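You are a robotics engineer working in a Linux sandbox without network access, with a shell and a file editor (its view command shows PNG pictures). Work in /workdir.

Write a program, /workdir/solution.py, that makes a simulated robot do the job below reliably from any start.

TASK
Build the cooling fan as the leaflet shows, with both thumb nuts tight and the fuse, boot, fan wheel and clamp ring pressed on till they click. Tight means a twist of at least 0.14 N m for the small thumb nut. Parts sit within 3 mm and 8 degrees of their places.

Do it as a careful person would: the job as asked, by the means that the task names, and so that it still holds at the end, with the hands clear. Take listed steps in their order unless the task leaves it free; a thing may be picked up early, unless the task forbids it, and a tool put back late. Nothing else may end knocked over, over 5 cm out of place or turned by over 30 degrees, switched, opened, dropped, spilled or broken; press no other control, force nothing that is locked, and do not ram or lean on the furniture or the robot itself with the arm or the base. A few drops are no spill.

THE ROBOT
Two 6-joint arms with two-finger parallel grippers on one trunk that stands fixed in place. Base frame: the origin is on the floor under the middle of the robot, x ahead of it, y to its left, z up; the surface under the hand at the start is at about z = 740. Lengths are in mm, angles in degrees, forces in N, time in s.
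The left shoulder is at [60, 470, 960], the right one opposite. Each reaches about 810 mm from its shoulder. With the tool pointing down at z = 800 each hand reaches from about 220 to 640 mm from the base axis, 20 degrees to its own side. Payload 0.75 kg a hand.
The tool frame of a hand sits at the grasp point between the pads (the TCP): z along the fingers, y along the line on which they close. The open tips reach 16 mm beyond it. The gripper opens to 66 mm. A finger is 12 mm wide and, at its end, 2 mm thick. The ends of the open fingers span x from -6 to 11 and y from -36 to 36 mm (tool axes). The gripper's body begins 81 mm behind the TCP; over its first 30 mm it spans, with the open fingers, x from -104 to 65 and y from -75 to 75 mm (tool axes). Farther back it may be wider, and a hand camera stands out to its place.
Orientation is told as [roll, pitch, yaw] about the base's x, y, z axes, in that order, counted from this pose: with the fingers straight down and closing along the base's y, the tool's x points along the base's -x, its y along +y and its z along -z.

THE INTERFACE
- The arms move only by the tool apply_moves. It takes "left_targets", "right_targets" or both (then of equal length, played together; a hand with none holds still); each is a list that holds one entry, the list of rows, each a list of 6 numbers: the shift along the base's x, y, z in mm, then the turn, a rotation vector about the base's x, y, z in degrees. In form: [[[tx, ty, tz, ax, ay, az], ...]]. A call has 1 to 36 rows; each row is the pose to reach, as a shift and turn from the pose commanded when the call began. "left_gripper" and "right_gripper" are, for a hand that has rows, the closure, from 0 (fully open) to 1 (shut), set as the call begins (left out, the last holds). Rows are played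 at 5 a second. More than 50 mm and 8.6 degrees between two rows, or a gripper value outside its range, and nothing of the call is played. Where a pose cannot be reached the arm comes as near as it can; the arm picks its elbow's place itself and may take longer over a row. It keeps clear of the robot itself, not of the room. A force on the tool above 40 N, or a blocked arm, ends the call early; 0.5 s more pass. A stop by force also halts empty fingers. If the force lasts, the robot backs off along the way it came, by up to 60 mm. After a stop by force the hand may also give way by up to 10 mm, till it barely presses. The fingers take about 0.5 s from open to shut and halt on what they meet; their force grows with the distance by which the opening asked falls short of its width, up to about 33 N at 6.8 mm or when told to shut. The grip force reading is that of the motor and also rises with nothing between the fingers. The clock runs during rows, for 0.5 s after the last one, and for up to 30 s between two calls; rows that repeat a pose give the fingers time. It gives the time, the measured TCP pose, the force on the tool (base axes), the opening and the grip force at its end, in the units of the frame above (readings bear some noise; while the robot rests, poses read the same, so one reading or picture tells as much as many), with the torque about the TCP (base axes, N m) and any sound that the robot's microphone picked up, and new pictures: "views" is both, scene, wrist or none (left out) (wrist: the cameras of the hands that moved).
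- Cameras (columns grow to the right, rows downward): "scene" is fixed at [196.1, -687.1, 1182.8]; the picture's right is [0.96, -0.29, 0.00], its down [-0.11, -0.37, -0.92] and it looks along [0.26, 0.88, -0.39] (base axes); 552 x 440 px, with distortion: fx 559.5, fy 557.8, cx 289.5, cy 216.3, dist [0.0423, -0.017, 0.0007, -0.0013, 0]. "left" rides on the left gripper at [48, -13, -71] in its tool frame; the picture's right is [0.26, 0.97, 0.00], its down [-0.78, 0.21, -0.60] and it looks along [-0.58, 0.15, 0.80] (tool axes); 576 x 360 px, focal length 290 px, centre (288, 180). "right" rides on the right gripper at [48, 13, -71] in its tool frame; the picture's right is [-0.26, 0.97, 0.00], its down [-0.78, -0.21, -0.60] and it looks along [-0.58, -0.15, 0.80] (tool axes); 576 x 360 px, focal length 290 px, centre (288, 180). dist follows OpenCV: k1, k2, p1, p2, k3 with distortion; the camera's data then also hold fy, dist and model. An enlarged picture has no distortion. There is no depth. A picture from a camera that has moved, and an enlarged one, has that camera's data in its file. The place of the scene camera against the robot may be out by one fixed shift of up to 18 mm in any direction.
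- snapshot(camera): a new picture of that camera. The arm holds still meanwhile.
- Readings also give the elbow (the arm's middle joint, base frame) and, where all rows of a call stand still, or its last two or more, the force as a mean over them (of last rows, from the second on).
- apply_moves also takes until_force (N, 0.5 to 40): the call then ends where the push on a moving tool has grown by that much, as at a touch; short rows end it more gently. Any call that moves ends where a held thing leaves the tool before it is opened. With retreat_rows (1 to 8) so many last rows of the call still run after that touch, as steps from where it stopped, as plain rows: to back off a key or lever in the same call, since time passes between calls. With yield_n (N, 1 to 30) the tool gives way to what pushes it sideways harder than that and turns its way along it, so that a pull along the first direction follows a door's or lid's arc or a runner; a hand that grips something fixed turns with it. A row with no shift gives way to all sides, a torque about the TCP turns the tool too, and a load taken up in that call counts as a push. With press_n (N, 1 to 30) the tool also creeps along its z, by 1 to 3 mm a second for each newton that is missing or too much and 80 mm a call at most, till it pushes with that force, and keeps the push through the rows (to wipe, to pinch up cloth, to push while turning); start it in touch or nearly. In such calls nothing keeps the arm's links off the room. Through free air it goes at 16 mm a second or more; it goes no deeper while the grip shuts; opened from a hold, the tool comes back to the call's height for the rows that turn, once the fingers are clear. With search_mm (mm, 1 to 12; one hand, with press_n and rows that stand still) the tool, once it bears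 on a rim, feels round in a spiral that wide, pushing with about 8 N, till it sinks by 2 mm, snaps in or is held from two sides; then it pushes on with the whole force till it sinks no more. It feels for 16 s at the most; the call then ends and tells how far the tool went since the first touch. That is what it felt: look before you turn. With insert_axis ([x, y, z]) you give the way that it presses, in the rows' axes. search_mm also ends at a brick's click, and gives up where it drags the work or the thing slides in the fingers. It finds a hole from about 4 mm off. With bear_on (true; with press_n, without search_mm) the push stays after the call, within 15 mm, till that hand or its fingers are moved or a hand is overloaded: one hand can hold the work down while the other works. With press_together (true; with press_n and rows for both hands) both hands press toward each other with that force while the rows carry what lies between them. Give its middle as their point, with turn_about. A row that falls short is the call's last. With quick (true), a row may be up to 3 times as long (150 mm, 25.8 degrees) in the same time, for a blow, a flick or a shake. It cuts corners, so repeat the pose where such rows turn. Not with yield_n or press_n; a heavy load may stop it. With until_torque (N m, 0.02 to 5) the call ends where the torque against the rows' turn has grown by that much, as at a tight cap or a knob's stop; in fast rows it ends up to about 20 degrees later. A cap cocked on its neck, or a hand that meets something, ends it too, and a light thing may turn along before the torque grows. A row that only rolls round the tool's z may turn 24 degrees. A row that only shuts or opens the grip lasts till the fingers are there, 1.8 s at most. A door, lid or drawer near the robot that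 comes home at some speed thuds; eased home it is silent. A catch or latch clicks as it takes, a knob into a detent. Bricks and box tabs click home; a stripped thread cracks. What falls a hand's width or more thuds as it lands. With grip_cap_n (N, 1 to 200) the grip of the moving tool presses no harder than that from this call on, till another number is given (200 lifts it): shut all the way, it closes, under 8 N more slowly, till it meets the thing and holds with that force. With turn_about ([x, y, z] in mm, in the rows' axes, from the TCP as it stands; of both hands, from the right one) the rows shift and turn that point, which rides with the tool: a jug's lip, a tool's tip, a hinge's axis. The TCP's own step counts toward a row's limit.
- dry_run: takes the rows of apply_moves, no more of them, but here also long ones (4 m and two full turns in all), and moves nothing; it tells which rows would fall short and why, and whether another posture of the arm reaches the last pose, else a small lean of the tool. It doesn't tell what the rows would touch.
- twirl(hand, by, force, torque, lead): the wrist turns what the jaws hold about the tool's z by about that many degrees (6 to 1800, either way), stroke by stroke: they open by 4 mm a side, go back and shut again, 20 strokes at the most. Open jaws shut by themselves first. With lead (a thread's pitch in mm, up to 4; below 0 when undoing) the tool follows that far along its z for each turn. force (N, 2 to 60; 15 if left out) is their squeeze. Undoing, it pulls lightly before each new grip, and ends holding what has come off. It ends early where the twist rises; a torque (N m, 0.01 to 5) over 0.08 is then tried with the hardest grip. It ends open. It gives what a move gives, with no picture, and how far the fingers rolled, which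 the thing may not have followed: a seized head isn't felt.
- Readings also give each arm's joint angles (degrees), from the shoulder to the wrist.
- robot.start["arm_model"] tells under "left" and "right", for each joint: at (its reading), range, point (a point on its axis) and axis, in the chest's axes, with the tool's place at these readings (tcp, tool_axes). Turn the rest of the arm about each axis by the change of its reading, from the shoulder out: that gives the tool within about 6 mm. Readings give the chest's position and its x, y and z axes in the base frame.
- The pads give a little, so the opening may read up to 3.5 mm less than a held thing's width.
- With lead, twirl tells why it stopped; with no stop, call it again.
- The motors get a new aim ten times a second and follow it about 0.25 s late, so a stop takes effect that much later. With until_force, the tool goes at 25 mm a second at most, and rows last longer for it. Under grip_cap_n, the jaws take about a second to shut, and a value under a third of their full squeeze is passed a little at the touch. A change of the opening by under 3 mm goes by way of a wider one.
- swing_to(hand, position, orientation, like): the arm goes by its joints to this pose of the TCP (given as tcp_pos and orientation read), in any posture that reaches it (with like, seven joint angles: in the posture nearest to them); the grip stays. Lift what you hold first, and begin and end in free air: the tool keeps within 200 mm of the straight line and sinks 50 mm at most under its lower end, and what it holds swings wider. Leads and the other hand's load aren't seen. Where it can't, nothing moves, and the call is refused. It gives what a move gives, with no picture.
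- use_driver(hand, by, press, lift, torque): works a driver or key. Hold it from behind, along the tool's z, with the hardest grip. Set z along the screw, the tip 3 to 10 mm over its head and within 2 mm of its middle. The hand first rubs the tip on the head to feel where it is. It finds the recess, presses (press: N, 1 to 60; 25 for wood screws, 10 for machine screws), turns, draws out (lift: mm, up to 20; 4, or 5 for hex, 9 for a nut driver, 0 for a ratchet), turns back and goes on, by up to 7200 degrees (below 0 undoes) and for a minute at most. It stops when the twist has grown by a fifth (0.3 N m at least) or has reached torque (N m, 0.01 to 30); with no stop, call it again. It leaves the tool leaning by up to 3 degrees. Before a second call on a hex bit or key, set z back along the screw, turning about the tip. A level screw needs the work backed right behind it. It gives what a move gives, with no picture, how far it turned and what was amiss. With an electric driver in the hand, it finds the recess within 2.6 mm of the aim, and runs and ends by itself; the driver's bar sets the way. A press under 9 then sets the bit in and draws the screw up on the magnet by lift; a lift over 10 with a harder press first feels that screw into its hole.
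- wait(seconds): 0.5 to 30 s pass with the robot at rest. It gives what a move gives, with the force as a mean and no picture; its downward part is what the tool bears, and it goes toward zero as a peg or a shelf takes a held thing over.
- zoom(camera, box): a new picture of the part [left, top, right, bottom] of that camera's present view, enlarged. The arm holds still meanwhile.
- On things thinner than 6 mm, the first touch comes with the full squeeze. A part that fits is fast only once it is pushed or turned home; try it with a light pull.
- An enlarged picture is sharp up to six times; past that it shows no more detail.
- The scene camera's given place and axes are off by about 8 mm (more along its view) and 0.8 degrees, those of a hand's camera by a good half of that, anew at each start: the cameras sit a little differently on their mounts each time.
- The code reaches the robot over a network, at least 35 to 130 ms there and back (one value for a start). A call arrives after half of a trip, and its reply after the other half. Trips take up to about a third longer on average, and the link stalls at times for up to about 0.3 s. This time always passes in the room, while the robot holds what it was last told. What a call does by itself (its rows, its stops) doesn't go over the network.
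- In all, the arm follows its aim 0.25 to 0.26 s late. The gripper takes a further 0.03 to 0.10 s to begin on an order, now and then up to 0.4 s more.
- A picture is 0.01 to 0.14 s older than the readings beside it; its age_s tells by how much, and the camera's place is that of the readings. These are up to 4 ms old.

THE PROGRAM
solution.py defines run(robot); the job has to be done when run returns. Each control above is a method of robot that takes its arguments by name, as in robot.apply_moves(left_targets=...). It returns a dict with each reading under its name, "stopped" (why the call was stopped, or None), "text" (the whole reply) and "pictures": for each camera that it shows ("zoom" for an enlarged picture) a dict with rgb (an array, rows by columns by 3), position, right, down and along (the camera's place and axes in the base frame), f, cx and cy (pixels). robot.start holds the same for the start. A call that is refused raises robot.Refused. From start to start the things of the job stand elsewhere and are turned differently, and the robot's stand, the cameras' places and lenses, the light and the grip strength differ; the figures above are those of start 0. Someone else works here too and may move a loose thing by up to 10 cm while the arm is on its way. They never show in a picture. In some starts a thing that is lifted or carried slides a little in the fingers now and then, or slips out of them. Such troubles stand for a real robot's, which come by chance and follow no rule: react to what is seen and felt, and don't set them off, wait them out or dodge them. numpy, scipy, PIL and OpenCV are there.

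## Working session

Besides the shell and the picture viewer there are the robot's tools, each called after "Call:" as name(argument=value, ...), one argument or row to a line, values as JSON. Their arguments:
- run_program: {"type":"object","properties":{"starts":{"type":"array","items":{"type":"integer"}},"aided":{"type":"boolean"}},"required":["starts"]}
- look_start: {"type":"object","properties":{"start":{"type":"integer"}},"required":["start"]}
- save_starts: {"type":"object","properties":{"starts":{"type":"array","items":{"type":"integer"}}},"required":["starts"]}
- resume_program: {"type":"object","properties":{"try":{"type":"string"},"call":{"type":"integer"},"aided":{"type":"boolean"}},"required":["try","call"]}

Start 0 reads:
clock: 0.0
left_tcp_pos: [426.6, 406.6, 1058.9]
left_orientation: [0.1, 0.8, 0.0]
left_wrist_force: [0.5, 0.7, -0.6]
left_torque: [0.02, 0.02, 0.01]
left_gripper_width: 65.9
left_grasp_force: 0.1
left_joint angles: [9.8, 3.0, 0.0, 86.6, 0.1, 91.2, 9.8]
left_elbow: [133.9, 457.0, 1255.9]
right_tcp_pos: [351.5, -9.5, 964.5]
right_orientation: [-0.8, 0.6, 0.3]
right_wrist_force: [-0.5, 1.0, 0.3]
right_torque: [-0.05, -0.01, 0.03]
right_gripper_width: 65.9
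right_grasp_force: 0.0
right_joint angles: [57.6, 43.4, 0.0, 41.3, 0.1, 96.3, 57.3]
right_elbow: [194.1, -258.9, 1137.1]
chest position: [0.0, -0.1, 960.2]
chest axes: [[1.0, 0.0004, 0.0], [-0.0004, 1.0, 0.0], [0.0, 0.0, 1.0]]
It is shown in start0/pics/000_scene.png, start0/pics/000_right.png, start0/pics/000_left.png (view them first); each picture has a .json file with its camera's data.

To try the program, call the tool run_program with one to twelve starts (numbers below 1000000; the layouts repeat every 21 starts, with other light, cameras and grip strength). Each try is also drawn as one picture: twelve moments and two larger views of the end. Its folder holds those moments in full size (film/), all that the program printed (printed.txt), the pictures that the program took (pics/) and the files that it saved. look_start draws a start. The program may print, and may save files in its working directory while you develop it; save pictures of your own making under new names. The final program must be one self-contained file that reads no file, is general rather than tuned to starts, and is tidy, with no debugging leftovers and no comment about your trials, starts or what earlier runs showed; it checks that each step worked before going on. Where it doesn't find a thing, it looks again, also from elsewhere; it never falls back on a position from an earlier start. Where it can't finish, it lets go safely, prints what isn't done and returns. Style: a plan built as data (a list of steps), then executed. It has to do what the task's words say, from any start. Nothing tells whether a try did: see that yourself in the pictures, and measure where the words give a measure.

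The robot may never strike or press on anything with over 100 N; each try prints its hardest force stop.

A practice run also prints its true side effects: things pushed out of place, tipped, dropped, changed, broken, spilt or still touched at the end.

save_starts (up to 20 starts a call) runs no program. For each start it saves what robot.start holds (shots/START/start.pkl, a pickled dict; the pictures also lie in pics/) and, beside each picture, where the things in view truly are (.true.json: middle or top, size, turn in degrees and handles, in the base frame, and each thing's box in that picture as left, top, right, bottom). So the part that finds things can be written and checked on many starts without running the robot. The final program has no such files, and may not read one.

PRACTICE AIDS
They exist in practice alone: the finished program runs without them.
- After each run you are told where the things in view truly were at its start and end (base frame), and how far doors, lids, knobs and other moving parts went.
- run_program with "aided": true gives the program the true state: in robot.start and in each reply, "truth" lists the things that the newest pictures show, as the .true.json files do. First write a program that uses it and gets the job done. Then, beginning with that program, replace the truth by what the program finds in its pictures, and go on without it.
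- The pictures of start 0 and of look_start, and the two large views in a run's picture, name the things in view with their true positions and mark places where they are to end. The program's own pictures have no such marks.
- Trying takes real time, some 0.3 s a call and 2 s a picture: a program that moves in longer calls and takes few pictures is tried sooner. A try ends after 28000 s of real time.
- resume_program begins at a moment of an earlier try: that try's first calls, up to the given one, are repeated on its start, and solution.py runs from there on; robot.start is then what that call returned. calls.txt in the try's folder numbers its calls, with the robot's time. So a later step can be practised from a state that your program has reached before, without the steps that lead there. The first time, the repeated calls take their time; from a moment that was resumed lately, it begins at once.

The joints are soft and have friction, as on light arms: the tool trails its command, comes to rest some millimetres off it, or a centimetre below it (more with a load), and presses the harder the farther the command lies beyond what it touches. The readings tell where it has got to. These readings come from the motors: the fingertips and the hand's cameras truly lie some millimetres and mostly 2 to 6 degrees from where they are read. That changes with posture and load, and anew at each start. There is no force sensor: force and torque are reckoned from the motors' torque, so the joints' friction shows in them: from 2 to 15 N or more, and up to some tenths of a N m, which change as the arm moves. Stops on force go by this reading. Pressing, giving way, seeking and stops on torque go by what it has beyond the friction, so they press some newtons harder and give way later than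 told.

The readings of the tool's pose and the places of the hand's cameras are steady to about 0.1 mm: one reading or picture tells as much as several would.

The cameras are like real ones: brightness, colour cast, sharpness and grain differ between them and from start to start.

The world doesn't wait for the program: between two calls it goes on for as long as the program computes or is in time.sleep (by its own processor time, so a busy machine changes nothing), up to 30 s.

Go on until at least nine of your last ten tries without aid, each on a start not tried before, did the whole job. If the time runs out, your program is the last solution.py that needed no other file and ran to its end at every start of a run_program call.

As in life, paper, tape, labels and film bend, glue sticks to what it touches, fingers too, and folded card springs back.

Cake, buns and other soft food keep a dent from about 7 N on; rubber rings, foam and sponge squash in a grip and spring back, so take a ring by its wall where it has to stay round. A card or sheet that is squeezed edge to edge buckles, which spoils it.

```bash
cd /workdir; ls -laR . | head -50; cat start0/pics/*.json; nproc; free -g; python3 -c "import cv2, scipy, numpy; print(cv2.__version__, scipy.__version__, numpy.__version__)"; python3 --version
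```

```text
.:
total 16
drwxr-xr-x  4 agent agent 4096 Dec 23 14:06 .
drwxr-xr-x 22 root  root  4096 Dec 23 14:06 ..
drwxr-xr-x  2 agent agent 4096 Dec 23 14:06 pics
drwxr-xr-x  3 agent agent 4096 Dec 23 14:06 start0

./pics:
total 8
drwxr-xr-x 2 agent agent 4096 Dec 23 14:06 .
drwxr-xr-x 4 agent agent 4096 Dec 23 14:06 ..

./start0:
total 12
drwxr-xr-x 3 agent agent 4096 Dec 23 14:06 .
drwxr-xr-x 4 agent agent 4096 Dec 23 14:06 ..
drwxr-xr-x 2 agent agent 4096 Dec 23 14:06 pics

./start0/pics:
total 940
drwxr-xr-x 2 agent agent   4096 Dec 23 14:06 .
drwxr-xr-x 3 agent agent   4096 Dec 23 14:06 ..
-rw-r--r-- 1 agent agent    195 Jan  1  1970 000_left.json
-rw-r--r-- 1 agent agent 270132 Jan  1  1970 000_left.png
-rw-r--r-- 1 agent agent    194 Jan  1  1970 000_right.json
-rw-r--r-- 1 agent agent 289944 Jan  1  1970 000_right.png
-rw-r--r-- 1 agent agent    275 Jan  1  1970 000_scene.json
-rw-r--r-- 1 agent agent 378695 Jan  1  1970 000_scene.png
{"position": [379.4, 393.2, 1130.9], "right": [-0.2557, 0.9667, 0.0062], "down": [0.7834, 0.2036, 0.5872], "along": [0.5664, 0.155, -0.8095], "f": 289.5, "cx": 288.0, "cy": 180.0, "age_s": 0.035}{"position": [304.4, 4.0, 1035.6], "right": [0.2512, 0.9678, -0.0147], "down": [0.783, -0.1942, 0.5909], "along": [0.569, -0.1599, -0.8066], "f": 289.5, "cx": 288.0, "cy": 180.0, "age_s": 0.042}{"position": [196.1, -687.1, 1182.8], "right": [0.9582, -0.2862, 0.0], "down": [-0.1112, -0.3724, -0.9214], "along": [0.2637, 0.8828, -0.3886], "f": 559.5, "cx": 289.5, "cy": 216.3, "fy": 557.8, "dist": [0.0423, -0.017, 0.0007, -0.0013, 0], "model": "radial", "age_s": 0.041}2
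               total        used        free      shared  buff/cache   available
Mem:               3           0           3           0           0           3
Swap:              0           0           0
4.12.0 1.16.1 2.3.5
Python 3.13.15
```

View /workdir/start0/pics/000_scene.png

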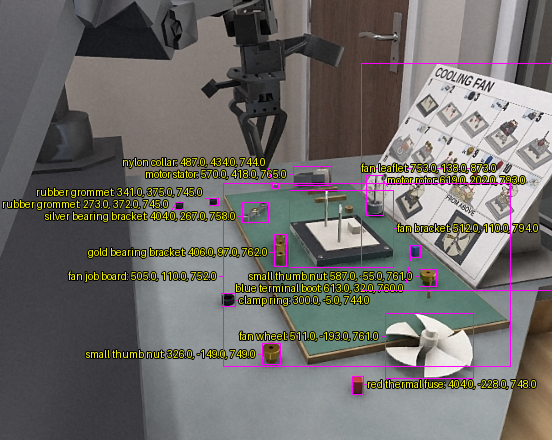

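View /workdir/start0/pics/000_right.png

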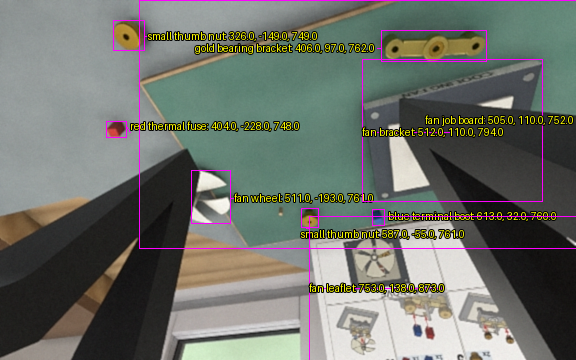

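View /workdir/start0/pics/000_left.png

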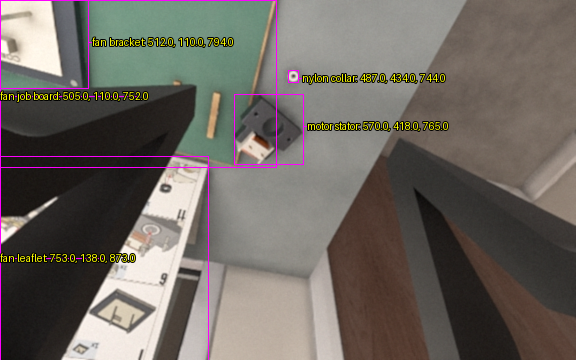

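Call:
save_starts(
  starts=[0,1,2,3,4,5,6,7,8,9,10,11,12,13,14,15,16,17,18,19],
)

```text
shots/0: start.pkl, pics/000_scene.true.json, pics/000_right.true.json, pics/000_left.true.json
shots/1: start.pkl, pics/000_scene.true.json, pics/000_right.true.json, pics/000_left.true.json
shots/2: start.pkl, pics/000_scene.true.json, pics/000_right.true.json, pics/000_left.true.json
shots/3: start.pkl, pics/000_scene.true.json, pics/000_right.true.json, pics/000_left.true.json
shots/4: start.pkl, pics/000_scene.true.json, pics/000_right.true.json, pics/000_left.true.json
shots/5: start.pkl, pics/000_scene.true.json, pics/000_right.true.json, pics/000_left.true.json
shots/6: start.pkl, pics/000_scene.true.json, pics/000_right.true.json, pics/000_left.true.json
shots/7: start.pkl, pics/000_scene.true.json, pics/000_right.true.json, pics/000_left.true.json
shots/8: start.pkl, pics/000_scene.true.json, pics/000_right.true.json, pics/000_left.true.json
shots/9: start.pkl, pics/000_scene.true.json, pics/000_right.true.json, pics/000_left.true.json
shots/10: start.pkl, pics/000_scene.true.json, pics/000_right.true.json, pics/000_left.true.json
shots/11: start.pkl, pics/000_scene.true.json, pics/000_right.true.json, pics/000_left.true.json
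shots/12: start.pkl, pics/000_scene.true.json, pics/000_right.true.json, pics/000_left.true.json
shots/13: start.pkl, pics/000_scene.true.json, pics/000_right.true.json, pics/000_left.true.json
shots/14: start.pkl, pics/000_scene.true.json, pics/000_right.true.json, pics/000_left.true.json
shots/15: start.pkl, pics/000_scene.true.json, pics/000_right.true.json, pics/000_left.true.json
shots/16: start.pkl, pics/000_scene.true.json, pics/000_right.true.json, pics/000_left.true.json
shots/17: start.pkl, pics/000_scene.true.json, pics/000_right.true.json, pics/000_left.true.json
shots/18: start.pkl, pics/000_scene.true.json, pics/000_right.true.json, pics/000_left.true.json
shots/19: start.pkl, pics/000_scene.true.json, pics/000_right.true.json, pics/000_left.true.json
```

```bash
cd /workdir; ls -R shots | head -30; cat shots/0/pics/*scene*.true.json
```

```text
shots:
0
1
10
11
12
13
14
15
16
17
18
19
2
3
4
5
6
7
8
9

shots/0:
pics
start.pkl

shots/0/pics:
000_left.json
000_left.png
000_left.true.json
{"time_s": 0.0, "things": [{"name": "rubber grommet", "centre": [341.0, 375.0, 745.0], "size": [16.0, 15.0, 10.0], "yaw": -12.0, "tilt": 0, "foot_top_z": [740.0, 750.0], "box": [209, 198, 218, 205]}, {"name": "rubber grommet", "centre": [273.0, 372.0, 745.0], "size": [16.0, 15.0, 10.0], "yaw": -56.0, "tilt": 0, "foot_top_z": [740.0, 750.0], "box": [175, 202, 183, 209]}, {"name": "silver bearing bracket", "centre": [404.0, 267.0, 758.0], "size": [79.0, 19.0, 12.0], "yaw": -134.0, "tilt": 0, "foot_top_z": [752.0, 764.0], "box": [242, 202, 268, 222]}, {"name": "motor stator", "centre": [570.0, 418.0, 765.0], "size": [80.0, 74.0, 39.0], "yaw": -119.0, "tilt": 15, "foot_top_z": [732.0, 797.0], "box": [293, 166, 331, 185]}, {"name": "motor rotor", "centre": [619.0, 202.0, 793.0],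 "size": [30.0, 30.0, 82.0], "yaw": 175.0, "tilt": 0, "foot_top_z": [752.0, 834.0], "box": [366, 175, 383, 215]}, {"name": "nylon collar", "centre": [487.0, 434.0, 744.0], "size": [13.0, 12.0, 8.0], "yaw": 128.0, "tilt": 0, "foot_top_z": [740.0, 748.0], "box": [272, 183, 278, 188]}, {"name": "gold bearing bracket", "centre": [406.0, 97.0, 762.0], "size": [79.0, 18.0, 21.0], "yaw": 75.0, "tilt": 0, "foot_top_z": [752.0, 773.0], "box": [274, 234, 286, 266]}, {"name": "small thumb nut", "centre": [326.0, -149.0, 749.0], "size": [22.0, 22.0, 19.0], "yaw": -47.0, "tilt": 0, "foot_top_z": [740.0, 759.0], "box": [262, 343, 280, 364]}, {"name": "small thumb nut", "centre": [587.0, -55.0, 761.0], "size": [22.0, 22.0, 19.0], "yaw": -121.0, "tilt": 0, "foot_top_z": [752.0, 771.0], "box": [419, 269, 436, 286]}, {"name": "red thermal fuse", "centre": [404.0, -228.0, 748.0], "size": [11.0, 11.0, 17.0], "yaw": -15.0, "tilt": 0, "foot_top_z": [740.0, 757.0], "box": [352, 376, 363, 394]}, {"name": "blue terminal boot", "centre": [613.0, 32.0, 760.0], "size": [11.0, 11.0, 17.0], "yaw": 100.0, "tilt": 0, "foot_top_z": [752.0, 769.0], "box": [410, 245, 420, 257]}, {"name": "fan wheel", "centre": [511.0, -193.0, 761.0], "size": [104.0, 104.0, 41.0], "yaw": -176.0, "tilt": 5, "foot_top_z": [736.0, 786.0], "box": [385, 313, 473, 378]}, {"name": "clamp ring", "centre": [300.0, -5.0, 744.0], "size": [20.0, 19.0, 9.0], "yaw": 11.0, "tilt": 0, "foot_top_z": [740.0, 749.0], "box": [221, 293, 235, 306]}, {"name": "fan bracket", "centre": [512.0, 110.0, 794.0], "size": [150.0, 130.0, 85.0], "yaw": -90.0, "tilt": 0, "foot_top_z": [752.0, 837.0], "box": [289, 190, 393, 267]}, {"name": "fan job board", "centre": [505.0, 110.0, 752.0], "size": [560.0, 280.0, 24.0], "yaw": -90.0, "tilt": 0, "foot_top_z":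 [740.0, 764.0], "box": [223, 183, 510, 366]}, {"name": "fan leaflet", "centre": [753.0, 138.0, 873.0], "size": [420.0, 193.0, 265.0], "yaw": -90.0, "tilt": 0, "foot_top_z": [740.0, 1005.0], "box": [361, 63, 580, 290]}]}
```

```bash
cd /workdir; cat > show_true.py <<'E'
import json,sys,glob
for s in sys.argv[1:]:
    seen={}
    for c in ['scene','left','right']:
        d=json.load(open(f'shots/{s}/pics/000_{c}.true.json'))
        for t in d['things']:
            seen.setdefault((t['name'],tuple(t['centre'])),(t,[]))[1].append(c[0])
    print('start',s)
    for k,(t,c) in seen.items():
        print('  %-24s'%t['name'],t['centre'],t['size'],t['yaw'],t['tilt'],t['foot_top_z'],''.join(c),{a:b for a,b in t.items() if a not in('name','centre','size','yaw','tilt','foot_top_z','box')} or '')
E
python3 show_true.py 1 2 3 4; python3 - <<'E'
import pickle
d=pickle.load(open('/workdir/shots/0/start.pkl','rb'))
for k,v in d.items():
    if k=='pictures':
        for c,p in v.items(): print(c,{a:(b if a!='rgb' else b.shape) for a,b in p.items()})
    else: print(k,v)
E
```

```text
start 1
  rubber grommet           [438.0, 182.0, 757.0] [16.0, 15.0, 10.0] -22.0 0 [752.0, 762.0] slr 
  rubber grommet           [407.0, 30.0, 748.0] [16.0, 15.0, 10.0] -89.0 90 [738.0, 758.0] slr 
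  silver bearing bracket   [482.0, 105.0, 758.0] [79.0, 19.0, 12.0] -74.0 0 [752.0, 764.0] slr 
  motor stator             [583.0, 131.0, 772.0] [80.0, 74.0, 39.0] 104.0 2 [751.0, 793.0] slr 
  motor rotor              [353.0, -96.0, 755.0] [30.0, 30.0, 82.0] -88.0 90 [737.0, 772.0] slr 
  nylon collar             [517.0, 276.0, 744.0] [13.0, 12.0, 8.0] -165.0 0 [740.0, 748.0] slr 
  gold bearing bracket     [406.0, 103.0, 758.0] [79.0, 18.0, 21.0] 24.0 11 [740.0, 775.0] slr 
  small thumb nut          [439.0, -229.0, 761.0] [22.0, 22.0, 19.0] -57.0 0 [752.0, 771.0] slr 
  small thumb nut          [429.0, -271.0, 761.0] [22.0, 22.0, 19.0] -95.0 0 [752.0, 771.0] slr 
  red thermal fuse         [364.0, -259.0, 748.0] [11.0, 11.0, 17.0] 23.0 0 [740.0, 757.0] slr 
  blue terminal boot       [704.0, -256.0, 745.0] [11.0, 11.0, 17.0] 95.0 90 [740.0, 751.0] slr 
  fan wheel                [480.0, -377.0, 760.0] [104.0, 104.0, 41.0] -72.0 0 [740.0, 781.0] slr 
  clamp ring               [561.0, -176.0, 756.0] [20.0, 19.0, 9.0] -49.0 0 [752.0, 761.0] slr 
  fan bracket              [562.0, -40.0, 794.0] [150.0, 130.0, 85.0] -90.0 0 [752.0, 837.0] slr 
  fan job board            [555.0, -40.0, 752.0] [560.0, 280.0, 24.0] -90.0 0 [740.0, 764.0] slr 
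start 2
  rubber grommet           [600.0, 209.0, 757.0] [16.0, 15.0, 10.0] 4.0 0 [752.0, 762.0] slr 
  rubber grommet           [517.0, 204.0, 757.0] [16.0, 15.0, 10.0] 82.0 0 [752.0, 762.0] slr 
  silver bearing bracket   [491.0, 2.0, 758.0] [79.0, 19.0, 12.0] 12.0 0 [752.0, 764.0] slr 
  motor stator             [434.0, 81.0, 762.0] [80.0, 74.0, 39.0] 85.0 3 [740.0, 784.0] slr 
  motor rotor              [654.0, 262.0, 781.0] [30.0, 30.0, 82.0] -177.0 0 [740.0, 822.0] slr 
  nylon collar             [577.0, -184.0, 756.0] [13.0, 12.0, 8.0] 27.0 0 [752.0, 760.0] slr 
  gold bearing bracket     [501.0, -71.0, 762.0] [79.0, 18.0, 21.0] -105.0 0 [752.0, 773.0] slr 
  small thumb nut          [501.0, -365.0, 749.0] [22.0, 22.0, 19.0] -30.0 0 [740.0, 759.0] slr 
  small thumb nut          [414.0, -55.0, 749.0] [22.0, 22.0, 19.0] 85.0 0 [740.0, 759.0] slr 
  red thermal fuse         [612.0, -151.0, 760.0] [11.0, 11.0, 17.0] 4.0 0 [752.0, 769.0] slr 
  blue terminal boot       [618.0, -345.0, 748.0] [11.0, 11.0, 17.0] 157.0 0 [740.0, 757.0] slr 
  fan wheel                [502.0, -285.0, 772.0] [104.0, 104.0, 41.0] -1.0 0 [752.0, 793.0] slr 
  clamp ring               [453.0, -172.0, 749.0] [20.0, 19.0, 9.0] 86.0 90 [737.0, 762.0] slr 
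  fan bracket              [612.0, -40.0, 794.0] [150.0, 130.0, 85.0] -90.0 0 [752.0, 837.0] slr 
  fan job board            [605.0, -40.0, 752.0] [560.0, 280.0, 24.0] -90.0 0 [740.0, 764.0] slr 
start 3
  rubber grommet           [539.0, 274.0, 757.0] [16.0, 15.0, 10.0] -32.0 0 [752.0, 762.0] slr 
  rubber grommet           [503.0, 449.0, 748.0] [16.0, 15.0, 10.0] 1.0 90 [738.0, 758.0] slr 
  silver bearing bracket   [297.0, 394.0, 746.0] [79.0, 19.0, 12.0] 106.0 0 [740.0, 752.0] slr 
  motor stator             [383.0, 301.0, 761.0] [80.0, 74.0, 39.0] -13.0 5 [738.0, 784.0] slr 
  motor rotor              [625.0, 504.0, 755.0] [30.0, 30.0, 82.0] -177.0 90 [737.0, 772.0] slr 
  nylon collar             [667.0, 226.0, 756.0] [13.0, 12.0, 8.0] 32.0 0 [752.0, 760.0] slr 
  gold bearing bracket     [403.0, 191.0, 758.0] [79.0, 18.0, 21.0] -31.0 11 [740.0, 775.0] slr 
  small thumb nut          [405.0, 131.0, 751.0] [22.0, 22.0, 19.0] -102.0 11 [739.0, 762.0] slr 
  small thumb nut          [381.0, 76.0, 749.0] [22.0, 22.0, 19.0] -15.0 0 [740.0, 759.0] slr 
  red thermal fuse         [593.0, -101.0, 760.0] [11.0, 11.0, 17.0] -179.0 0 [752.0, 769.0] slr 
  blue terminal boot       [367.0, -106.0, 748.0] [11.0, 11.0, 17.0] -95.0 0 [740.0, 757.0] slr 
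  fan wheel                [597.0, -9.0, 773.0] [104.0, 104.0, 41.0] -48.0 1 [751.0, 794.0] slr 
  clamp ring               [575.0, -171.0, 744.0] [20.0, 19.0, 9.0] 74.0 0 [740.0, 749.0] slr 
  fan bracket              [562.0, 160.0, 794.0] [150.0, 130.0, 85.0] -90.0 0 [752.0, 837.0] slr 
  fan job board            [555.0, 160.0, 752.0] [560.0, 280.0, 24.0] -90.0 0 [740.0, 764.0] slr 
start 4
  rubber grommet           [456.0, 188.0, 757.0] [16.0, 15.0, 10.0] -16.0 0 [752.0, 762.0] slr 
  rubber grommet           [499.0, 295.0, 757.0] [16.0, 15.0, 10.0] 57.0 0 [752.0, 762.0] slr 
  silver bearing bracket   [360.0, 357.0, 754.0] [79.0, 19.0, 12.0] -55.0 14 [739.0, 769.0] slr 
  motor stator             [310.0, 250.0, 758.0] [80.0, 74.0, 39.0] 16.0 11 [732.0, 785.0] slr 
  motor rotor              [420.0, -58.0, 793.0] [30.0, 30.0, 82.0] 113.0 0 [752.0, 834.0] slr 
  nylon collar             [540.0, 201.0, 756.0] [13.0, 12.0, 8.0] -108.0 0 [752.0, 760.0] slr 
  gold bearing bracket     [560.0, -103.0, 762.0] [79.0, 18.0, 21.0] -90.0 0 [752.0, 773.0] slr 
  small thumb nut          [443.0, 276.0, 761.0] [22.0, 22.0, 19.0] 16.0 0 [752.0, 771.0] slr 
  small thumb nut          [352.0, -70.0, 749.0] [22.0, 22.0, 19.0] 61.0 0 [740.0, 759.0] slr 
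  red thermal fuse         [422.0, -234.0, 748.0] [11.0, 11.0, 17.0] 76.0 0 [740.0, 757.0] slr 
  blue terminal boot       [383.0, 17.0, 760.0] [11.0, 11.0, 17.0] 134.0 0 [752.0, 769.0] slr 
  fan wheel                [587.0, -236.0, 761.0] [104.0, 104.0, 41.0] 13.0 7 [734.0, 789.0] slr 
  clamp ring               [275.0, -245.0, 744.0] [20.0, 19.0, 9.0] -126.0 0 [740.0, 749.0] slr 
  fan bracket              [512.0, 60.0, 794.0] [150.0, 130.0, 85.0] -90.0 0 [752.0, 837.0] slr 
  fan job board            [505.0, 60.0, 752.0] [560.0, 280.0, 24.0] -90.0 0 [740.0, 764.0] slr 
stopped None
text clock: 0.0
left_tcp_pos: [426.6, 406.6, 1058.9]
left_orientation: [0.1, 0.8, 0.0]
left_wrist_force: [0.5, 0.7, -0.6]
left_torque: [0.02, 0.02, 0.01]
left_gripper_width: 65.9
left_grasp_force: 0.1
left_joint angles: [9.8, 3.0, 0.0, 86.6, 0.1, 91.2, 9.8]
left_elbow: [133.9, 457.0, 1255.9]
right_tcp_pos: [351.5, -9.5, 964.5]
right_orientation: [-0.8, 0.6, 0.3]
right_wrist_force: [-0.5, 1.0, 0.3]
right_torque: [-0.05, -0.01, 0.03]
right_gripper_width: 65.9
right_grasp_force: 0.0
right_joint angles: [57.6, 43.4, 0.0, 41.3, 0.1, 96.3, 57.3]
right_elbow: [194.1, -258.9, 1137.1]
chest position: [0.0, -0.1, 960.2]
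chest axes: [[1.0, 0.0004, 0.0], [-0.0004, 1.0, 0.0], [0.0, 0.0, 1.0]]
clock 0.0
left_tcp_pos [426.6, 406.6, 1058.9]
left_orientation [0.1, 0.8, 0.0]
left_wrist_force [0.5, 0.7, -0.6]
left_torque [0.02, 0.02, 0.01]
left_gripper_width 65.9
left_grasp_force 0.1
left_joint angles [9.8, 3.0, 0.0, 86.6, 0.1, 91.2, 9.8]
left_elbow [133.9, 457.0, 1255.9]
right_tcp_pos [351.5, -9.5, 964.5]
right_orientation [-0.8, 0.6, 0.3]
right_wrist_force [-0.5, 1.0, 0.3]
right_torque [-0.05, -0.01, 0.03]
right_gripper_width 65.9
right_grasp_force 0.0
right_joint angles [57.6, 43.4, 0.0, 41.3, 0.1, 96.3, 57.3]
right_elbow [194.1, -258.9, 1137.1]
chest position [0.0, -0.1, 960.2]
chest axes [[1.0, 0.0004, 0.0], [-0.0004, 1.0, 0.0], [0.0, 0.0, 1.0]]
scene {'position': array([ 196.1, -687.1, 1182.8]), 'right': array([ 0.9582, -0.2862,  0.    ]), 'down': array([-0.1112, -0.3724, -0.9214]), 'along': array([ 0.2637,  0.8828, -0.3886]), 'f': 559.5, 'cx': 289.5, 'cy': 216.3, 'fy': 557.8, 'dist': array([ 0.0423, -0.017 ,  0.0007, -0.0013,  0.    ]), 'model': 'radial', 'age_s': 0.041, 'rgb': (440, 552, 3)}
right {'position': array([ 304.4,    4. , 1035.6]), 'right': array([ 0.2512,  0.9678, -0.0147]), 'down': array([ 0.783 , -0.1942,  0.5909]), 'along': array([ 0.569 , -0.1599, -0.8066]), 'f': 289.5, 'cx': 288.0, 'cy': 180.0, 'age_s': 0.042, 'rgb': (360, 576, 3)}
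left {'position': array([ 379.4,  393.2, 1130.9]), 'right': array([-0.2557,  0.9667,  0.0062]), 'down': array([0.7834, 0.2036, 0.5872]), 'along': array([ 0.5664,  0.155 , -0.8095]), 'f': 289.5, 'cx': 288.0, 'cy': 180.0, 'age_s': 0.035, 'rgb': (360, 576, 3)}
arm_model {'left': {'at': [9.81, 3.01, 0.0, 86.6, 0.07, 91.23, 9.78], 'range': [[-175.0, 175.0], [-104.0, 70.0], [0.0, 0.0], [2.0, 178.0], [-175.0, 175.0], [-105.0, 126.0], [-175.0, 175.0]], 'point': [[60.0, 470.0, -48.0], [60.0, 470.0, 0.0], [60.0, 470.0, 0.0], [134.1, 457.2, 296.5], [331.2, 423.1, 297.8], [429.7, 406.0, 298.5], [428.2, 406.2, 193.8]], 'axis': [[0.0, 0.0, -1.0], [0.1705, 0.9854, 0.0], [0.0, 0.0, 0.0], [0.1705, 0.9854, 0.0], [-0.9853, 0.1705, -0.0069], [0.1705, 0.9854, -0.0012], [0.0145, -0.0013, 0.9999]], 'slides': [False, False, False, False, False, False, False], 'tcp': [426.9, 406.3, 98.8], 'tool_axes': [[-0.9999, -0.0001, 0.0137], [-0.0001, 1.0, 0.0013], [-0.0137, 0.0013, -0.9999]]}, 'right': {'at': [57.6, 43.43, 0.0, 41.32, 0.15, 96.29, 57.26], 'range': [[-175.0, 175.0], [-104.0, 70.0], [0.0, 0.0], [2.0, 178.0], [-175.0, 175.0], [-105.0, 126.0], [-175.0, 175.0]], 'point': [[60.0, -470.0, -48.1], [60.0, -470.0, 0.0], [60.0, -470.0, 0.0], [193.7, -259.3, 176.9], [300.4, -91.2, 195.2], [353.7, -7.1, 204.4], [352.5, -8.6, 99.7]], 'axis': [[0.0, 0.0, 1.0], [-0.8444, 0.5358, 0.0], [0.0, 0.0, 0.0], [-0.8444, 0.5358, 0.0], [0.5335, 0.8408, 0.0916], [-0.8445, 0.5356, 0.0025], [-0.0118, -0.0139, -0.9998]], 'slides': [False, False, False, False, False, False, False], 'tcp': [351.4, -9.9, 4.7], 'tool_axes': [[-0.9999, -0.0053, 0.0111], [-0.0055, 0.9999, -0.0139], [-0.011, -0.0139, -0.9998]]}}
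```

Call:
save_starts(
  starts=[20,21,22,23,24,25,26,27,28,29,30,31,32,33,34,35,36,37,38,39],
)

```text
shots/20: start.pkl, pics/000_scene.true.json, pics/000_right.true.json, pics/000_left.true.json
shots/21: start.pkl, pics/000_scene.true.json, pics/000_right.true.json, pics/000_left.true.json
shots/22: start.pkl, pics/000_scene.true.json, pics/000_right.true.json, pics/000_left.true.json
shots/23: start.pkl, pics/000_scene.true.json, pics/000_right.true.json, pics/000_left.true.json
shots/24: start.pkl, pics/000_scene.true.json, pics/000_right.true.json, pics/000_left.true.json
shots/25: start.pkl, pics/000_scene.true.json, pics/000_right.true.json, pics/000_left.true.json
shots/26: start.pkl, pics/000_scene.true.json, pics/000_right.true.json, pics/000_left.true.json
shots/27: start.pkl, pics/000_scene.true.json, pics/000_right.true.json, pics/000_left.true.json
shots/28: start.pkl, pics/000_scene.true.json, pics/000_right.true.json, pics/000_left.true.json
shots/29: start.pkl, pics/000_scene.true.json, pics/000_right.true.json, pics/000_left.true.json
shots/30: start.pkl, pics/000_scene.true.json, pics/000_right.true.json, pics/000_left.true.json
shots/31: start.pkl, pics/000_scene.true.json, pics/000_right.true.json, pics/000_left.true.json
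shots/32: start.pkl, pics/000_scene.true.json, pics/000_right.true.json, pics/000_left.true.json
shots/33: start.pkl, pics/000_scene.true.json, pics/000_right.true.json, pics/000_left.true.json
shots/34: start.pkl, pics/000_scene.true.json, pics/000_right.true.json, pics/000_left.true.json
shots/35: start.pkl, pics/000_scene.true.json, pics/000_right.true.json, pics/000_left.true.json
shots/36: start.pkl, pics/000_scene.true.json, pics/000_right.true.json, pics/000_left.true.json
shots/37: start.pkl, pics/000_scene.true.json, pics/000_right.true.json, pics/000_left.true.json
shots/38: start.pkl, pics/000_scene.true.json, pics/000_right.true.json, pics/000_left.true.json
shots/39: start.pkl, pics/000_scene.true.json, pics/000_right.true.json, pics/000_left.true.json
```

```bash
cd /workdir; cat > solution.py <<'E'
import numpy as np
from PIL import Image
def run(robot):
    print([a for a in dir(robot) if not a.startswith('_')])
    r=robot.zoom(camera='scene',box=[380,55,552,200])
    print(r['text']); print({k:(v if k!='rgb' else v.shape) for k,v in r['pictures']['zoom'].items()})
    # left hand: look at the leaflet
    r=robot.dry_run(left_targets=[[[50,-200,-60,0,-30,0]]]); print(r['text'])
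    r=robot.apply_moves(right_targets=[[[0,-40*i,0,0,0,0] for i in range(1,7)]],views='wrist'); print(r['text'])
    n=8
    r=robot.apply_moves(left_targets=[[[70*i/n,-270*i/n,-50*i/n,0,-20*i/n,-15*i/n] for i in range(1,n+1)]],views='both'); print(r['text'])
    print({k:v for k,v in r.items() if k not in('pictures','text')})
    r=robot.zoom(camera='left',box=[144,0,432,180])
    print(r['text']); print({k:(v if k!='rgb' else v.shape) for k,v in r['pictures']['zoom'].items()})
E
python3 show_true.py 0 21 5 26 | cut -c1-120
```

```text
start 0
  rubber grommet           [341.0, 375.0, 745.0] [16.0, 15.0, 10.0] -12.0 0 [740.0, 750.0] slr 
  rubber grommet           [273.0, 372.0, 745.0] [16.0, 15.0, 10.0] -56.0 0 [740.0, 750.0] slr 
  silver bearing bracket   [404.0, 267.0, 758.0] [79.0, 19.0, 12.0] -134.0 0 [752.0, 764.0] slr 
  motor stator             [570.0, 418.0, 765.0] [80.0, 74.0, 39.0] -119.0 15 [732.0, 797.0] slr 
  motor rotor              [619.0, 202.0, 793.0] [30.0, 30.0, 82.0] 175.0 0 [752.0, 834.0] slr 
  nylon collar             [487.0, 434.0, 744.0] [13.0, 12.0, 8.0] 128.0 0 [740.0, 748.0] slr 
  gold bearing bracket     [406.0, 97.0, 762.0] [79.0, 18.0, 21.0] 75.0 0 [752.0, 773.0] slr 
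  small thumb nut          [326.0, -149.0, 749.0] [22.0, 22.0, 19.0] -47.0 0 [740.0, 759.0] slr 
  small thumb nut          [587.0, -55.0, 761.0] [22.0, 22.0, 19.0] -121.0 0 [752.0, 771.0] slr 
  red thermal fuse         [404.0, -228.0, 748.0] [11.0, 11.0, 17.0] -15.0 0 [740.0, 757.0] slr 
  blue terminal boot       [613.0, 32.0, 760.0] [11.0, 11.0, 17.0] 100.0 0 [752.0, 769.0] slr 
  fan wheel                [511.0, -193.0, 761.0] [104.0, 104.0, 41.0] -176.0 5 [736.0, 786.0] slr 
  clamp ring               [300.0, -5.0, 744.0] [20.0, 19.0, 9.0] 11.0 0 [740.0, 749.0] slr 
  fan bracket              [512.0, 110.0, 794.0] [150.0, 130.0, 85.0] -90.0 0 [752.0, 837.0] slr 
  fan job board            [505.0, 110.0, 752.0] [560.0, 280.0, 24.0] -90.0 0 [740.0, 764.0] slr 
  fan leaflet              [753.0, 138.0, 873.0] [420.0, 193.0, 265.0] -90.0 0 [740.0, 1005.0] slr 
start 21
  rubber grommet           [341.0, 375.0, 745.0] [16.0, 15.0, 10.0] -12.0 0 [740.0, 750.0] slr 
  rubber grommet           [273.0, 372.0, 745.0] [16.0, 15.0, 10.0] -56.0 0 [740.0, 750.0] slr 
  silver bearing bracket   [404.0, 267.0, 758.0] [79.0, 19.0, 12.0] -134.0 0 [752.0, 764.0] slr 
  motor stator             [570.0, 418.0, 765.0] [80.0, 74.0, 39.0] -119.0 15 [732.0, 797.0] slr 
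  motor rotor              [619.0, 202.0, 793.0] [30.0, 30.0, 82.0] 175.0 0 [752.0, 834.0] slr 
  nylon collar             [487.0, 434.0, 744.0] [13.0, 12.0, 8.0] 128.0 0 [740.0, 748.0] slr 
  gold bearing bracket     [406.0, 97.0, 762.0] [79.0, 18.0, 21.0] 75.0 0 [752.0, 773.0] slr 
  small thumb nut          [326.0, -149.0, 749.0] [22.0, 22.0, 19.0] -47.0 0 [740.0, 759.0] slr 
  small thumb nut          [587.0, -55.0, 761.0] [22.0, 22.0, 19.0] -121.0 0 [752.0, 771.0] slr 
  red thermal fuse         [404.0, -228.0, 748.0] [11.0, 11.0, 17.0] -15.0 0 [740.0, 757.0] slr 
  blue terminal boot       [613.0, 32.0, 760.0] [11.0, 11.0, 17.0] 100.0 0 [752.0, 769.0] slr 
  fan wheel                [511.0, -193.0, 761.0] [104.0, 104.0, 41.0] -176.0 5 [736.0, 786.0] slr 
  clamp ring               [300.0, -5.0, 744.0] [20.0, 19.0, 9.0] 11.0 0 [740.0, 749.0] slr 
  fan bracket              [512.0, 110.0, 794.0] [150.0, 130.0, 85.0] -90.0 0 [752.0, 837.0] slr 
  fan job board            [505.0, 110.0, 752.0] [560.0, 280.0, 24.0] -90.0 0 [740.0, 764.0] slr 
start 5
  rubber grommet           [454.0, -57.0, 757.0] [16.0, 15.0, 10.0] -126.0 0 [752.0, 762.0] slr 
  rubber grommet           [417.0, 360.0, 745.0] [16.0, 15.0, 10.0] -168.0 0 [740.0, 750.0] slr 
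  silver bearing bracket   [353.0, 49.0, 746.0] [79.0, 19.0, 12.0] -111.0 0 [740.0, 752.0] slr 
  motor stator             [622.0, 220.0, 772.0] [80.0, 74.0, 39.0] -90.0 0 [753.0, 792.0] slr 
  motor rotor              [642.0, 364.0, 755.0] [30.0, 30.0, 82.0] -177.0 90 [737.0, 772.0] slr 
  nylon collar             [579.0, 321.0, 744.0] [13.0, 12.0, 8.0] 98.0 0 [740.0, 748.0] slr 
  gold bearing bracket     [547.0, 134.0, 762.0] [79.0, 18.0, 21.0] 42.0 0 [752.0, 773.0] slr 
  small thumb nut          [654.0, -106.0, 761.0] [22.0, 22.0, 19.0] -156.0 0 [752.0, 771.0] slr 
  small thumb nut          [421.0, 137.0, 761.0] [22.0, 22.0, 19.0] 82.0 0 [752.0, 771.0] slr 
  red thermal fuse         [540.0, -112.0, 760.0] [11.0, 11.0, 17.0] 104.0 0 [752.0, 769.0] slr 
  blue terminal boot       [438.0, -292.0, 748.0] [11.0, 11.0, 17.0] 107.0 0 [740.0, 757.0] slr 
  fan wheel                [620.0, -190.0, 772.0] [104.0, 104.0, 41.0] -90.0 0 [752.0, 793.0] slr 
  clamp ring               [575.0, -280.0, 744.0] [20.0, 19.0, 9.0] -180.0 0 [740.0, 749.0] slr 
  fan bracket              [562.0, 10.0, 794.0] [150.0, 130.0, 85.0] -90.0 0 [752.0, 837.0] slr 
  fan job board            [555.0, 10.0, 752.0] [560.0, 280.0, 24.0] -90.0 0 [740.0, 764.0] slr 
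start 26
  rubber grommet           [454.0, -57.0, 757.0] [16.0, 15.0, 10.0] -126.0 0 [752.0, 762.0] slr 
  rubber grommet           [417.0, 360.0, 745.0] [16.0, 15.0, 10.0] -168.0 0 [740.0, 750.0] slr 
  silver bearing bracket   [353.0, 50.0, 746.0] [79.0, 19.0, 12.0] -111.0 0 [740.0, 752.0] slr 
  motor stator             [622.0, 220.0, 772.0] [80.0, 74.0, 39.0] -90.0 0 [753.0, 792.0] slr 
  motor rotor              [642.0, 365.0, 755.0] [30.0, 30.0, 82.0] -177.0 90 [737.0, 772.0] slr 
  nylon collar             [579.0, 321.0, 744.0] [13.0, 12.0, 8.0] 98.0 0 [740.0, 748.0] slr 
  gold bearing bracket     [547.0, 134.0, 762.0] [79.0, 18.0, 21.0] 42.0 0 [752.0, 773.0] slr 
  small thumb nut          [654.0, -106.0, 761.0] [22.0, 22.0, 19.0] -156.0 0 [752.0, 771.0] slr 
  small thumb nut          [421.0, 137.0, 761.0] [22.0, 22.0, 19.0] 82.0 0 [752.0, 771.0] slr 
  red thermal fuse         [540.0, -112.0, 760.0] [11.0, 11.0, 17.0] 104.0 0 [752.0, 769.0] slr 
  blue terminal boot       [438.0, -292.0, 748.0] [11.0, 11.0, 17.0] 107.0 0 [740.0, 757.0] slr 
  fan wheel                [620.0, -190.0, 772.0] [104.0, 104.0, 41.0] -90.0 0 [752.0, 793.0] slr 
  clamp ring               [575.0, -280.0, 744.0] [20.0, 19.0, 9.0] -180.0 0 [740.0, 749.0] slr 
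  fan bracket              [562.0, 10.0, 794.0] [150.0, 130.0, 85.0] -90.0 0 [752.0, 837.0] slr 
  fan job board            [555.0, 10.0, 752.0] [560.0, 280.0, 24.0] -90.0 0 [740.0, 764.0] slr 
```

Call:
run_program(
  starts=[0],
  aided=true,
)

```text
start 0: the program ran to its end; ended at 4 s after 5 calls; force stops 0; side effects: none; picture: runs/003_start0/film.png
truly, at the start (base frame, mm): rubber grommet middle [341.0, 375.0, 745.0], turned -12.0 degrees; rubber grommet middle [273.0, 372.0, 745.0], turned -56.0 degrees; silver bearing bracket middle [404.0, 267.0, 758.0], turned -134.0 degrees; motor stator middle [570.0, 418.0, 765.0], turned -119.0 degrees; motor rotor middle [619.0, 202.0, 793.0], turned 175.0 degrees; nylon collar middle [487.0, 434.0, 744.0], turned 128.0 degrees; gold bearing bracket middle [406.0, 97.0, 762.0], turned 75.0 degrees; small thumb nut middle [326.0, -149.0, 749.0], turned -47.0 degrees; small thumb nut middle [587.0, -55.0, 761.0], turned -121.0 degrees; red thermal fuse middle [404.0, -228.0, 748.0], turned -15.0 degrees; blue terminal boot middle [613.0, 32.0, 760.0], turned 100.0 degrees; fan wheel middle [511.0, -193.0, 761.0], turned -176.0 degrees; clamp ring middle [300.0, -5.0, 744.0], turned 11.0 degrees; fan bracket middle [512.0, 110.0, 794.0], turned -90.0 degrees; fan job board middle [505.0, 110.0, 752.0], turned -90.0 degrees; fan leaflet middle [753.0, 138.0, 873.0], turned -90.0 degrees
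truly, at the end (base frame, mm): rubber grommet middle [341.0, 375.0, 745.0], turned -12.0 degrees; rubber grommet middle [273.0, 372.0, 745.0], turned -56.0 degrees; silver bearing bracket middle [404.0, 267.0, 758.0], turned -134.0 degrees; motor stator middle [570.0, 418.0, 765.0], turned -119.0 degrees; motor rotor middle [619.0, 202.0, 793.0], turned 175.0 degrees; nylon collar middle [487.0, 434.0, 744.0], turned 128.0 degrees; gold bearing bracket middle [406.0, 97.0, 762.0], turned 75.0 degrees; small thumb nut middle [326.0, -149.0, 749.0], turned -47.0 degrees; small thumb nut middle [587.0, -55.0, 761.0], turned -121.0 degrees; red thermal fuse middle [404.0, -228.0, 748.0], turned -15.0 degrees; blue terminal boot middle [613.0, 32.0, 760.0], turned 100.0 degrees; fan wheel middle [511.0, -193.0, 761.0], turned -176.0 degrees; clamp ring middle [300.0, -5.0, 744.0], turned 11.0 degrees; fan bracket middle [512.0, 110.0, 794.0], turned -90.0 degrees; fan job board middle [505.0, 110.0, 752.0], turned -90.0 degrees; fan leaflet middle [753.0, 138.0, 873.0], turned -90.0 degrees
foot_top_z': [740.0, 750.0]}, {'name': 'rubber grommet', 'centre': [273.0, 372.0, 745.0], 'size': [16.0, 15.0, 10.0], 'yaw': -56.0, 'tilt': 0, 'foot_top_z': [740.0, 750.0]}, {'name': 'silver bearing bracket', 'centre': [404.0, 267.0, 758.0], 'size': [79.0, 19.0, 12.0], 'yaw': -134.0, 'tilt': 0, 'foot_top_z': [752.0, 764.0]}, {'name': 'motor stator', 'centre': [570.0, 418.0, 765.0], 'size': [80.0, 74.0, 39.0], 'yaw': -119.0, 'tilt': 15, 'foot_top_z': [732.0, 797.0]}, {'name': 'motor rotor', 'centre': [619.0, 202.0, 793.0], 'size': [30.0, 30.0, 82.0], 'yaw': 175.0, 'tilt': 0, 'foot_top_z': [752.0, 834.0]}, {'name': 'nylon collar', 'centre': [487.0, 434.0, 744.0], 'size': [13.0, 12.0, 8.0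], 'yaw': 128.0, 'tilt': 0, 'foot_top_z': [740.0, 748.0]}, {'name': 'gold bearing bracket', 'centre': [406.0, 97.0, 762.0], 'size': [79.0, 18.0, 21.0], 'yaw': 75.0, 'tilt': 0, 'foot_top_z': [752.0, 773.0]}, {'name': 'small thumb nut', 'centre': [326.0, -149.0, 749.0], 'size': [22.0, 22.0, 19.0], 'yaw': -47.0, 'tilt': 0, 'foot_top_z': [740.0, 759.0]}, {'name': 'small thumb nut', 'centre': [587.0, -55.0, 761.0], 'size': [22.0, 22.0, 19.0], 'yaw': -121.0, 'tilt': 0, 'foot_top_z': [752.0, 771.0]}, {'name': 'red thermal fuse', 'centre': [404.0, -228.0, 748.0], 'size': [11.0, 11.0, 17.0], 'yaw': -15.0, 'tilt': 0, 'foot_top_z': [740.0, 757.0]}, {'name': 'blue terminal boot', 'centre': [613.0, 32.0, 760.0], 'size': [11.0, 11.0, 17.0], 'yaw': 100.0, 'tilt': 0, 'foot_top_z': [752.0, 769.0]}, {'name': 'fan wheel', 'centre': [511.0, -193.0, 761.0], 'size': [104.0, 104.0, 41.0], 'yaw': -176.0, 'tilt': 5, 'foot_top_z': [736.0, 786.0]}, {'name': 'clamp ring', 'centre': [300.0, -5.0, 744.0], 'size': [20.0, 19.0, 9.0], 'yaw': 11.0, 'tilt': 0, 'foot_top_z': [740.0, 749.0]}, {'name': 'fan bracket', 'centre': [512.0, 110.0, 794.0], 'size': [150.0, 130.0, 85.0], 'yaw': -90.0, 'tilt': 0, 'foot_top_z': [752.0, 837.0]}, {'name': 'fan job board', 'centre': [505.0, 110.0, 752.0], 'size': [560.0, 280.0, 24.0], 'yaw': -90.0, 'tilt': 0, 'foot_top_z': [740.0, 764.0]}, {'name': 'fan leaflet', 'centre': [753.0, 138.0, 873.0], 'size': [420.0, 193.0, 265.0], 'yaw': -90.0, 'tilt': 0, 'foot_top_z': [740.0, 1005.0]}]}
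2.00 times; it has an f, cx and cy of its own
{'position': array([ 421.8,  140. , 1055.8]), 'right': array([ 0.0136,  0.9994, -0.029 ]), 'down': array([0.5694, 0.0161, 0.8219]), 'along': array([ 0.8219, -0.0277, -0.5688]), 'f': 579.1, 'cx': 288.0, 'cy': 360.0, 'age_s': 0.048, 'rgb': (360, 576, 3)}
```

```bash
cd /workdir; ls -R runs/003_start0; cut -c1-700 runs/003_start0/printed.txt; cat runs/003_start0/calls.txt | cut -c1-300
```

```text
runs/003_start0:
calls.txt
film
film.png
pics
printed.txt
solution.py

runs/003_start0/film:
00_0s.png
01_0s.png
02_0s.png
03_4s.png
04_4s.png
05_4s.png
06_4s.png
07_4s.png
08_4s.png
09_4s.png
10_4s.png
11_4s.png

runs/003_start0/pics:
000_left.json
000_left.png
000_right.json
000_right.png
000_scene.json
000_scene.png
001_zoom.json
001_zoom.png
003_right.json
003_right.png
004_left.json
004_left.png
004_scene.json
004_scene.png
005_zoom.json
005_zoom.png
['Refused', 'start']
3.06 times; it has an f, cx and cy of its own
{'position': array([ 196.1, -687.1, 1182.8]), 'right': array([ 0.9582, -0.2862,  0.    ]), 'down': array([-0.1112, -0.3724, -0.9214]), 'along': array([ 0.2637,  0.8828, -0.3886]), 'f': 1709.9, 'cx': -260.5, 'cy': 492.6, 'age_s': 0.03, 'rgb': (443, 552, 3)}
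every row is in reach
clock: 2.0
left_tcp_pos: [426.8, 406.2, 1058.9]
left_orientation: [0.0, 0.8, 0.0]
left_wrist_force: [-0.1, -0.2, -0.7]
left_torque: [0.04, -0.01, 0.03]
left_gripper_width: 65.9
left_grasp_force: 0.0
left_joint angles: [9.8, 3.0, 0.0, 86.6, 0.1, 91.2, 9.8]
left_elbow: [133.9, 457.0, 1255.9]
right_tcp_pos: [352.1, -250.1, 968.3]
right_orientation: [-0.5, 0.9, 0.2]
right_wrist_force: [5.2, 3.1, -0.7]
right_torque: [-0.08, 0.07, 0.01]
right_gripper_width: 65.9
right_grasp_force: 0.1
right_joint angles: [36.9, 4.4, 0.0, 102.4, 0.2, 74.3, 36.6]
right_elbow: [126.1, -421.0, 1255.1]
right joints allow a turn about the tool's z of: [130.0, -210.0]
chest position: [0.0, -0.1, 960.2]
chest axes: [[1.0, 0.0, 0.0], [0.0, 1.0, 0.0], [0.0, 0.0, 1.0]]
clock: 4.3
left_tcp_pos: [490.9, 137.9, 1003.8]
left_orientation: [3.1, -18.3, -15.8]
left_wrist_force: [-6.1, 5.2, -1.6]
left_torque: [0.1, 0.2, 0.02]
left_gripper_width: 65.9
left_grasp_force: 0.0
left_joint angles: [41.5, 27.5, 0.0, 63.6, -11.0, 74.0, 27.8]
left_elbow: [203.0, 342.9, 1199.0]
right_tcp_pos: [351.0, -250.8, 967.9]
right_orientation: [-0.5, 1.0, 0.2]
right_wrist_force: [4.3, 3.0, 0.3]
right_torque: [-0.12, 0.11, 0.01]
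right_gripper_width: 65.9
right_grasp_force: 0.0
right_joint angles: [36.9, 4.2, 0.0, 102.7, 0.2, 74.2, 36.6]
right_elbow: [125.1, -421.1, 1255.1]
left joints allow a turn about the tool's z of: [200.0, -140.0]
chest position: [0.0, -0.1, 960.2]
chest axes: [[1.0, 0.0, 0.0], [0.0, 1.0, 0.0], [0.0, 0.0, 1.0]]
{'stopped': None, 'clock': 4.3, 'left_tcp_pos': [490.9, 137.9, 1003.8], 'left_orientation': [3.1, -18.3, -15.8], 'left_wrist_force': [-6.1, 5.2, -1.6], 'left_torque': [0.1, 0.2, 0.02], 'left_gripper_width': 65.9, 'left_grasp_force': 0.0, 'left_joint angles': [41.5, 27.5, 0.0, 63.6, -11.0, 74.0, 27.8], 'left_elbow': [203.0, 342.9, 1199.0], 'right_tcp_pos': [351.0, -250.8, 967.9], 'right_orientation': [-0.5, 1.0, 0.2], 'right_wrist_force': [4.3, 3.0, 0.3], 'right_torque': [-0.12, 0.11, 0.01], 'right_gripper_width': 65.9, 'right_grasp_force': 0.0, 'right_joint angles': [36.9, 4.2, 0.0, 102.7, 0.2, 74.2, 36.6], 'right_elbow': [125.1, -421.1, 1255.1], "left joints allow a turn about the tool's z 
2.00 times; it has an f, cx and cy of its own
{'position': array([ 421.8,  140. , 1055.8]), 'right': array([ 0.0136,  0.9994, -0.029 ]), 'down': array([0.5694, 0.0161, 0.8219]), 'along': array([ 0.8219, -0.0277, -0.5688]), 'f': 579.1, 'cx': 288.0, 'cy': 360.0, 'age_s': 0.048, 'rgb': (360, 576, 3)}
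1 0.1 s zoom
2 0.2 s dry_run
3 2.0 s apply_moves
4 4.3 s apply_moves
5 4.4 s zoom
```

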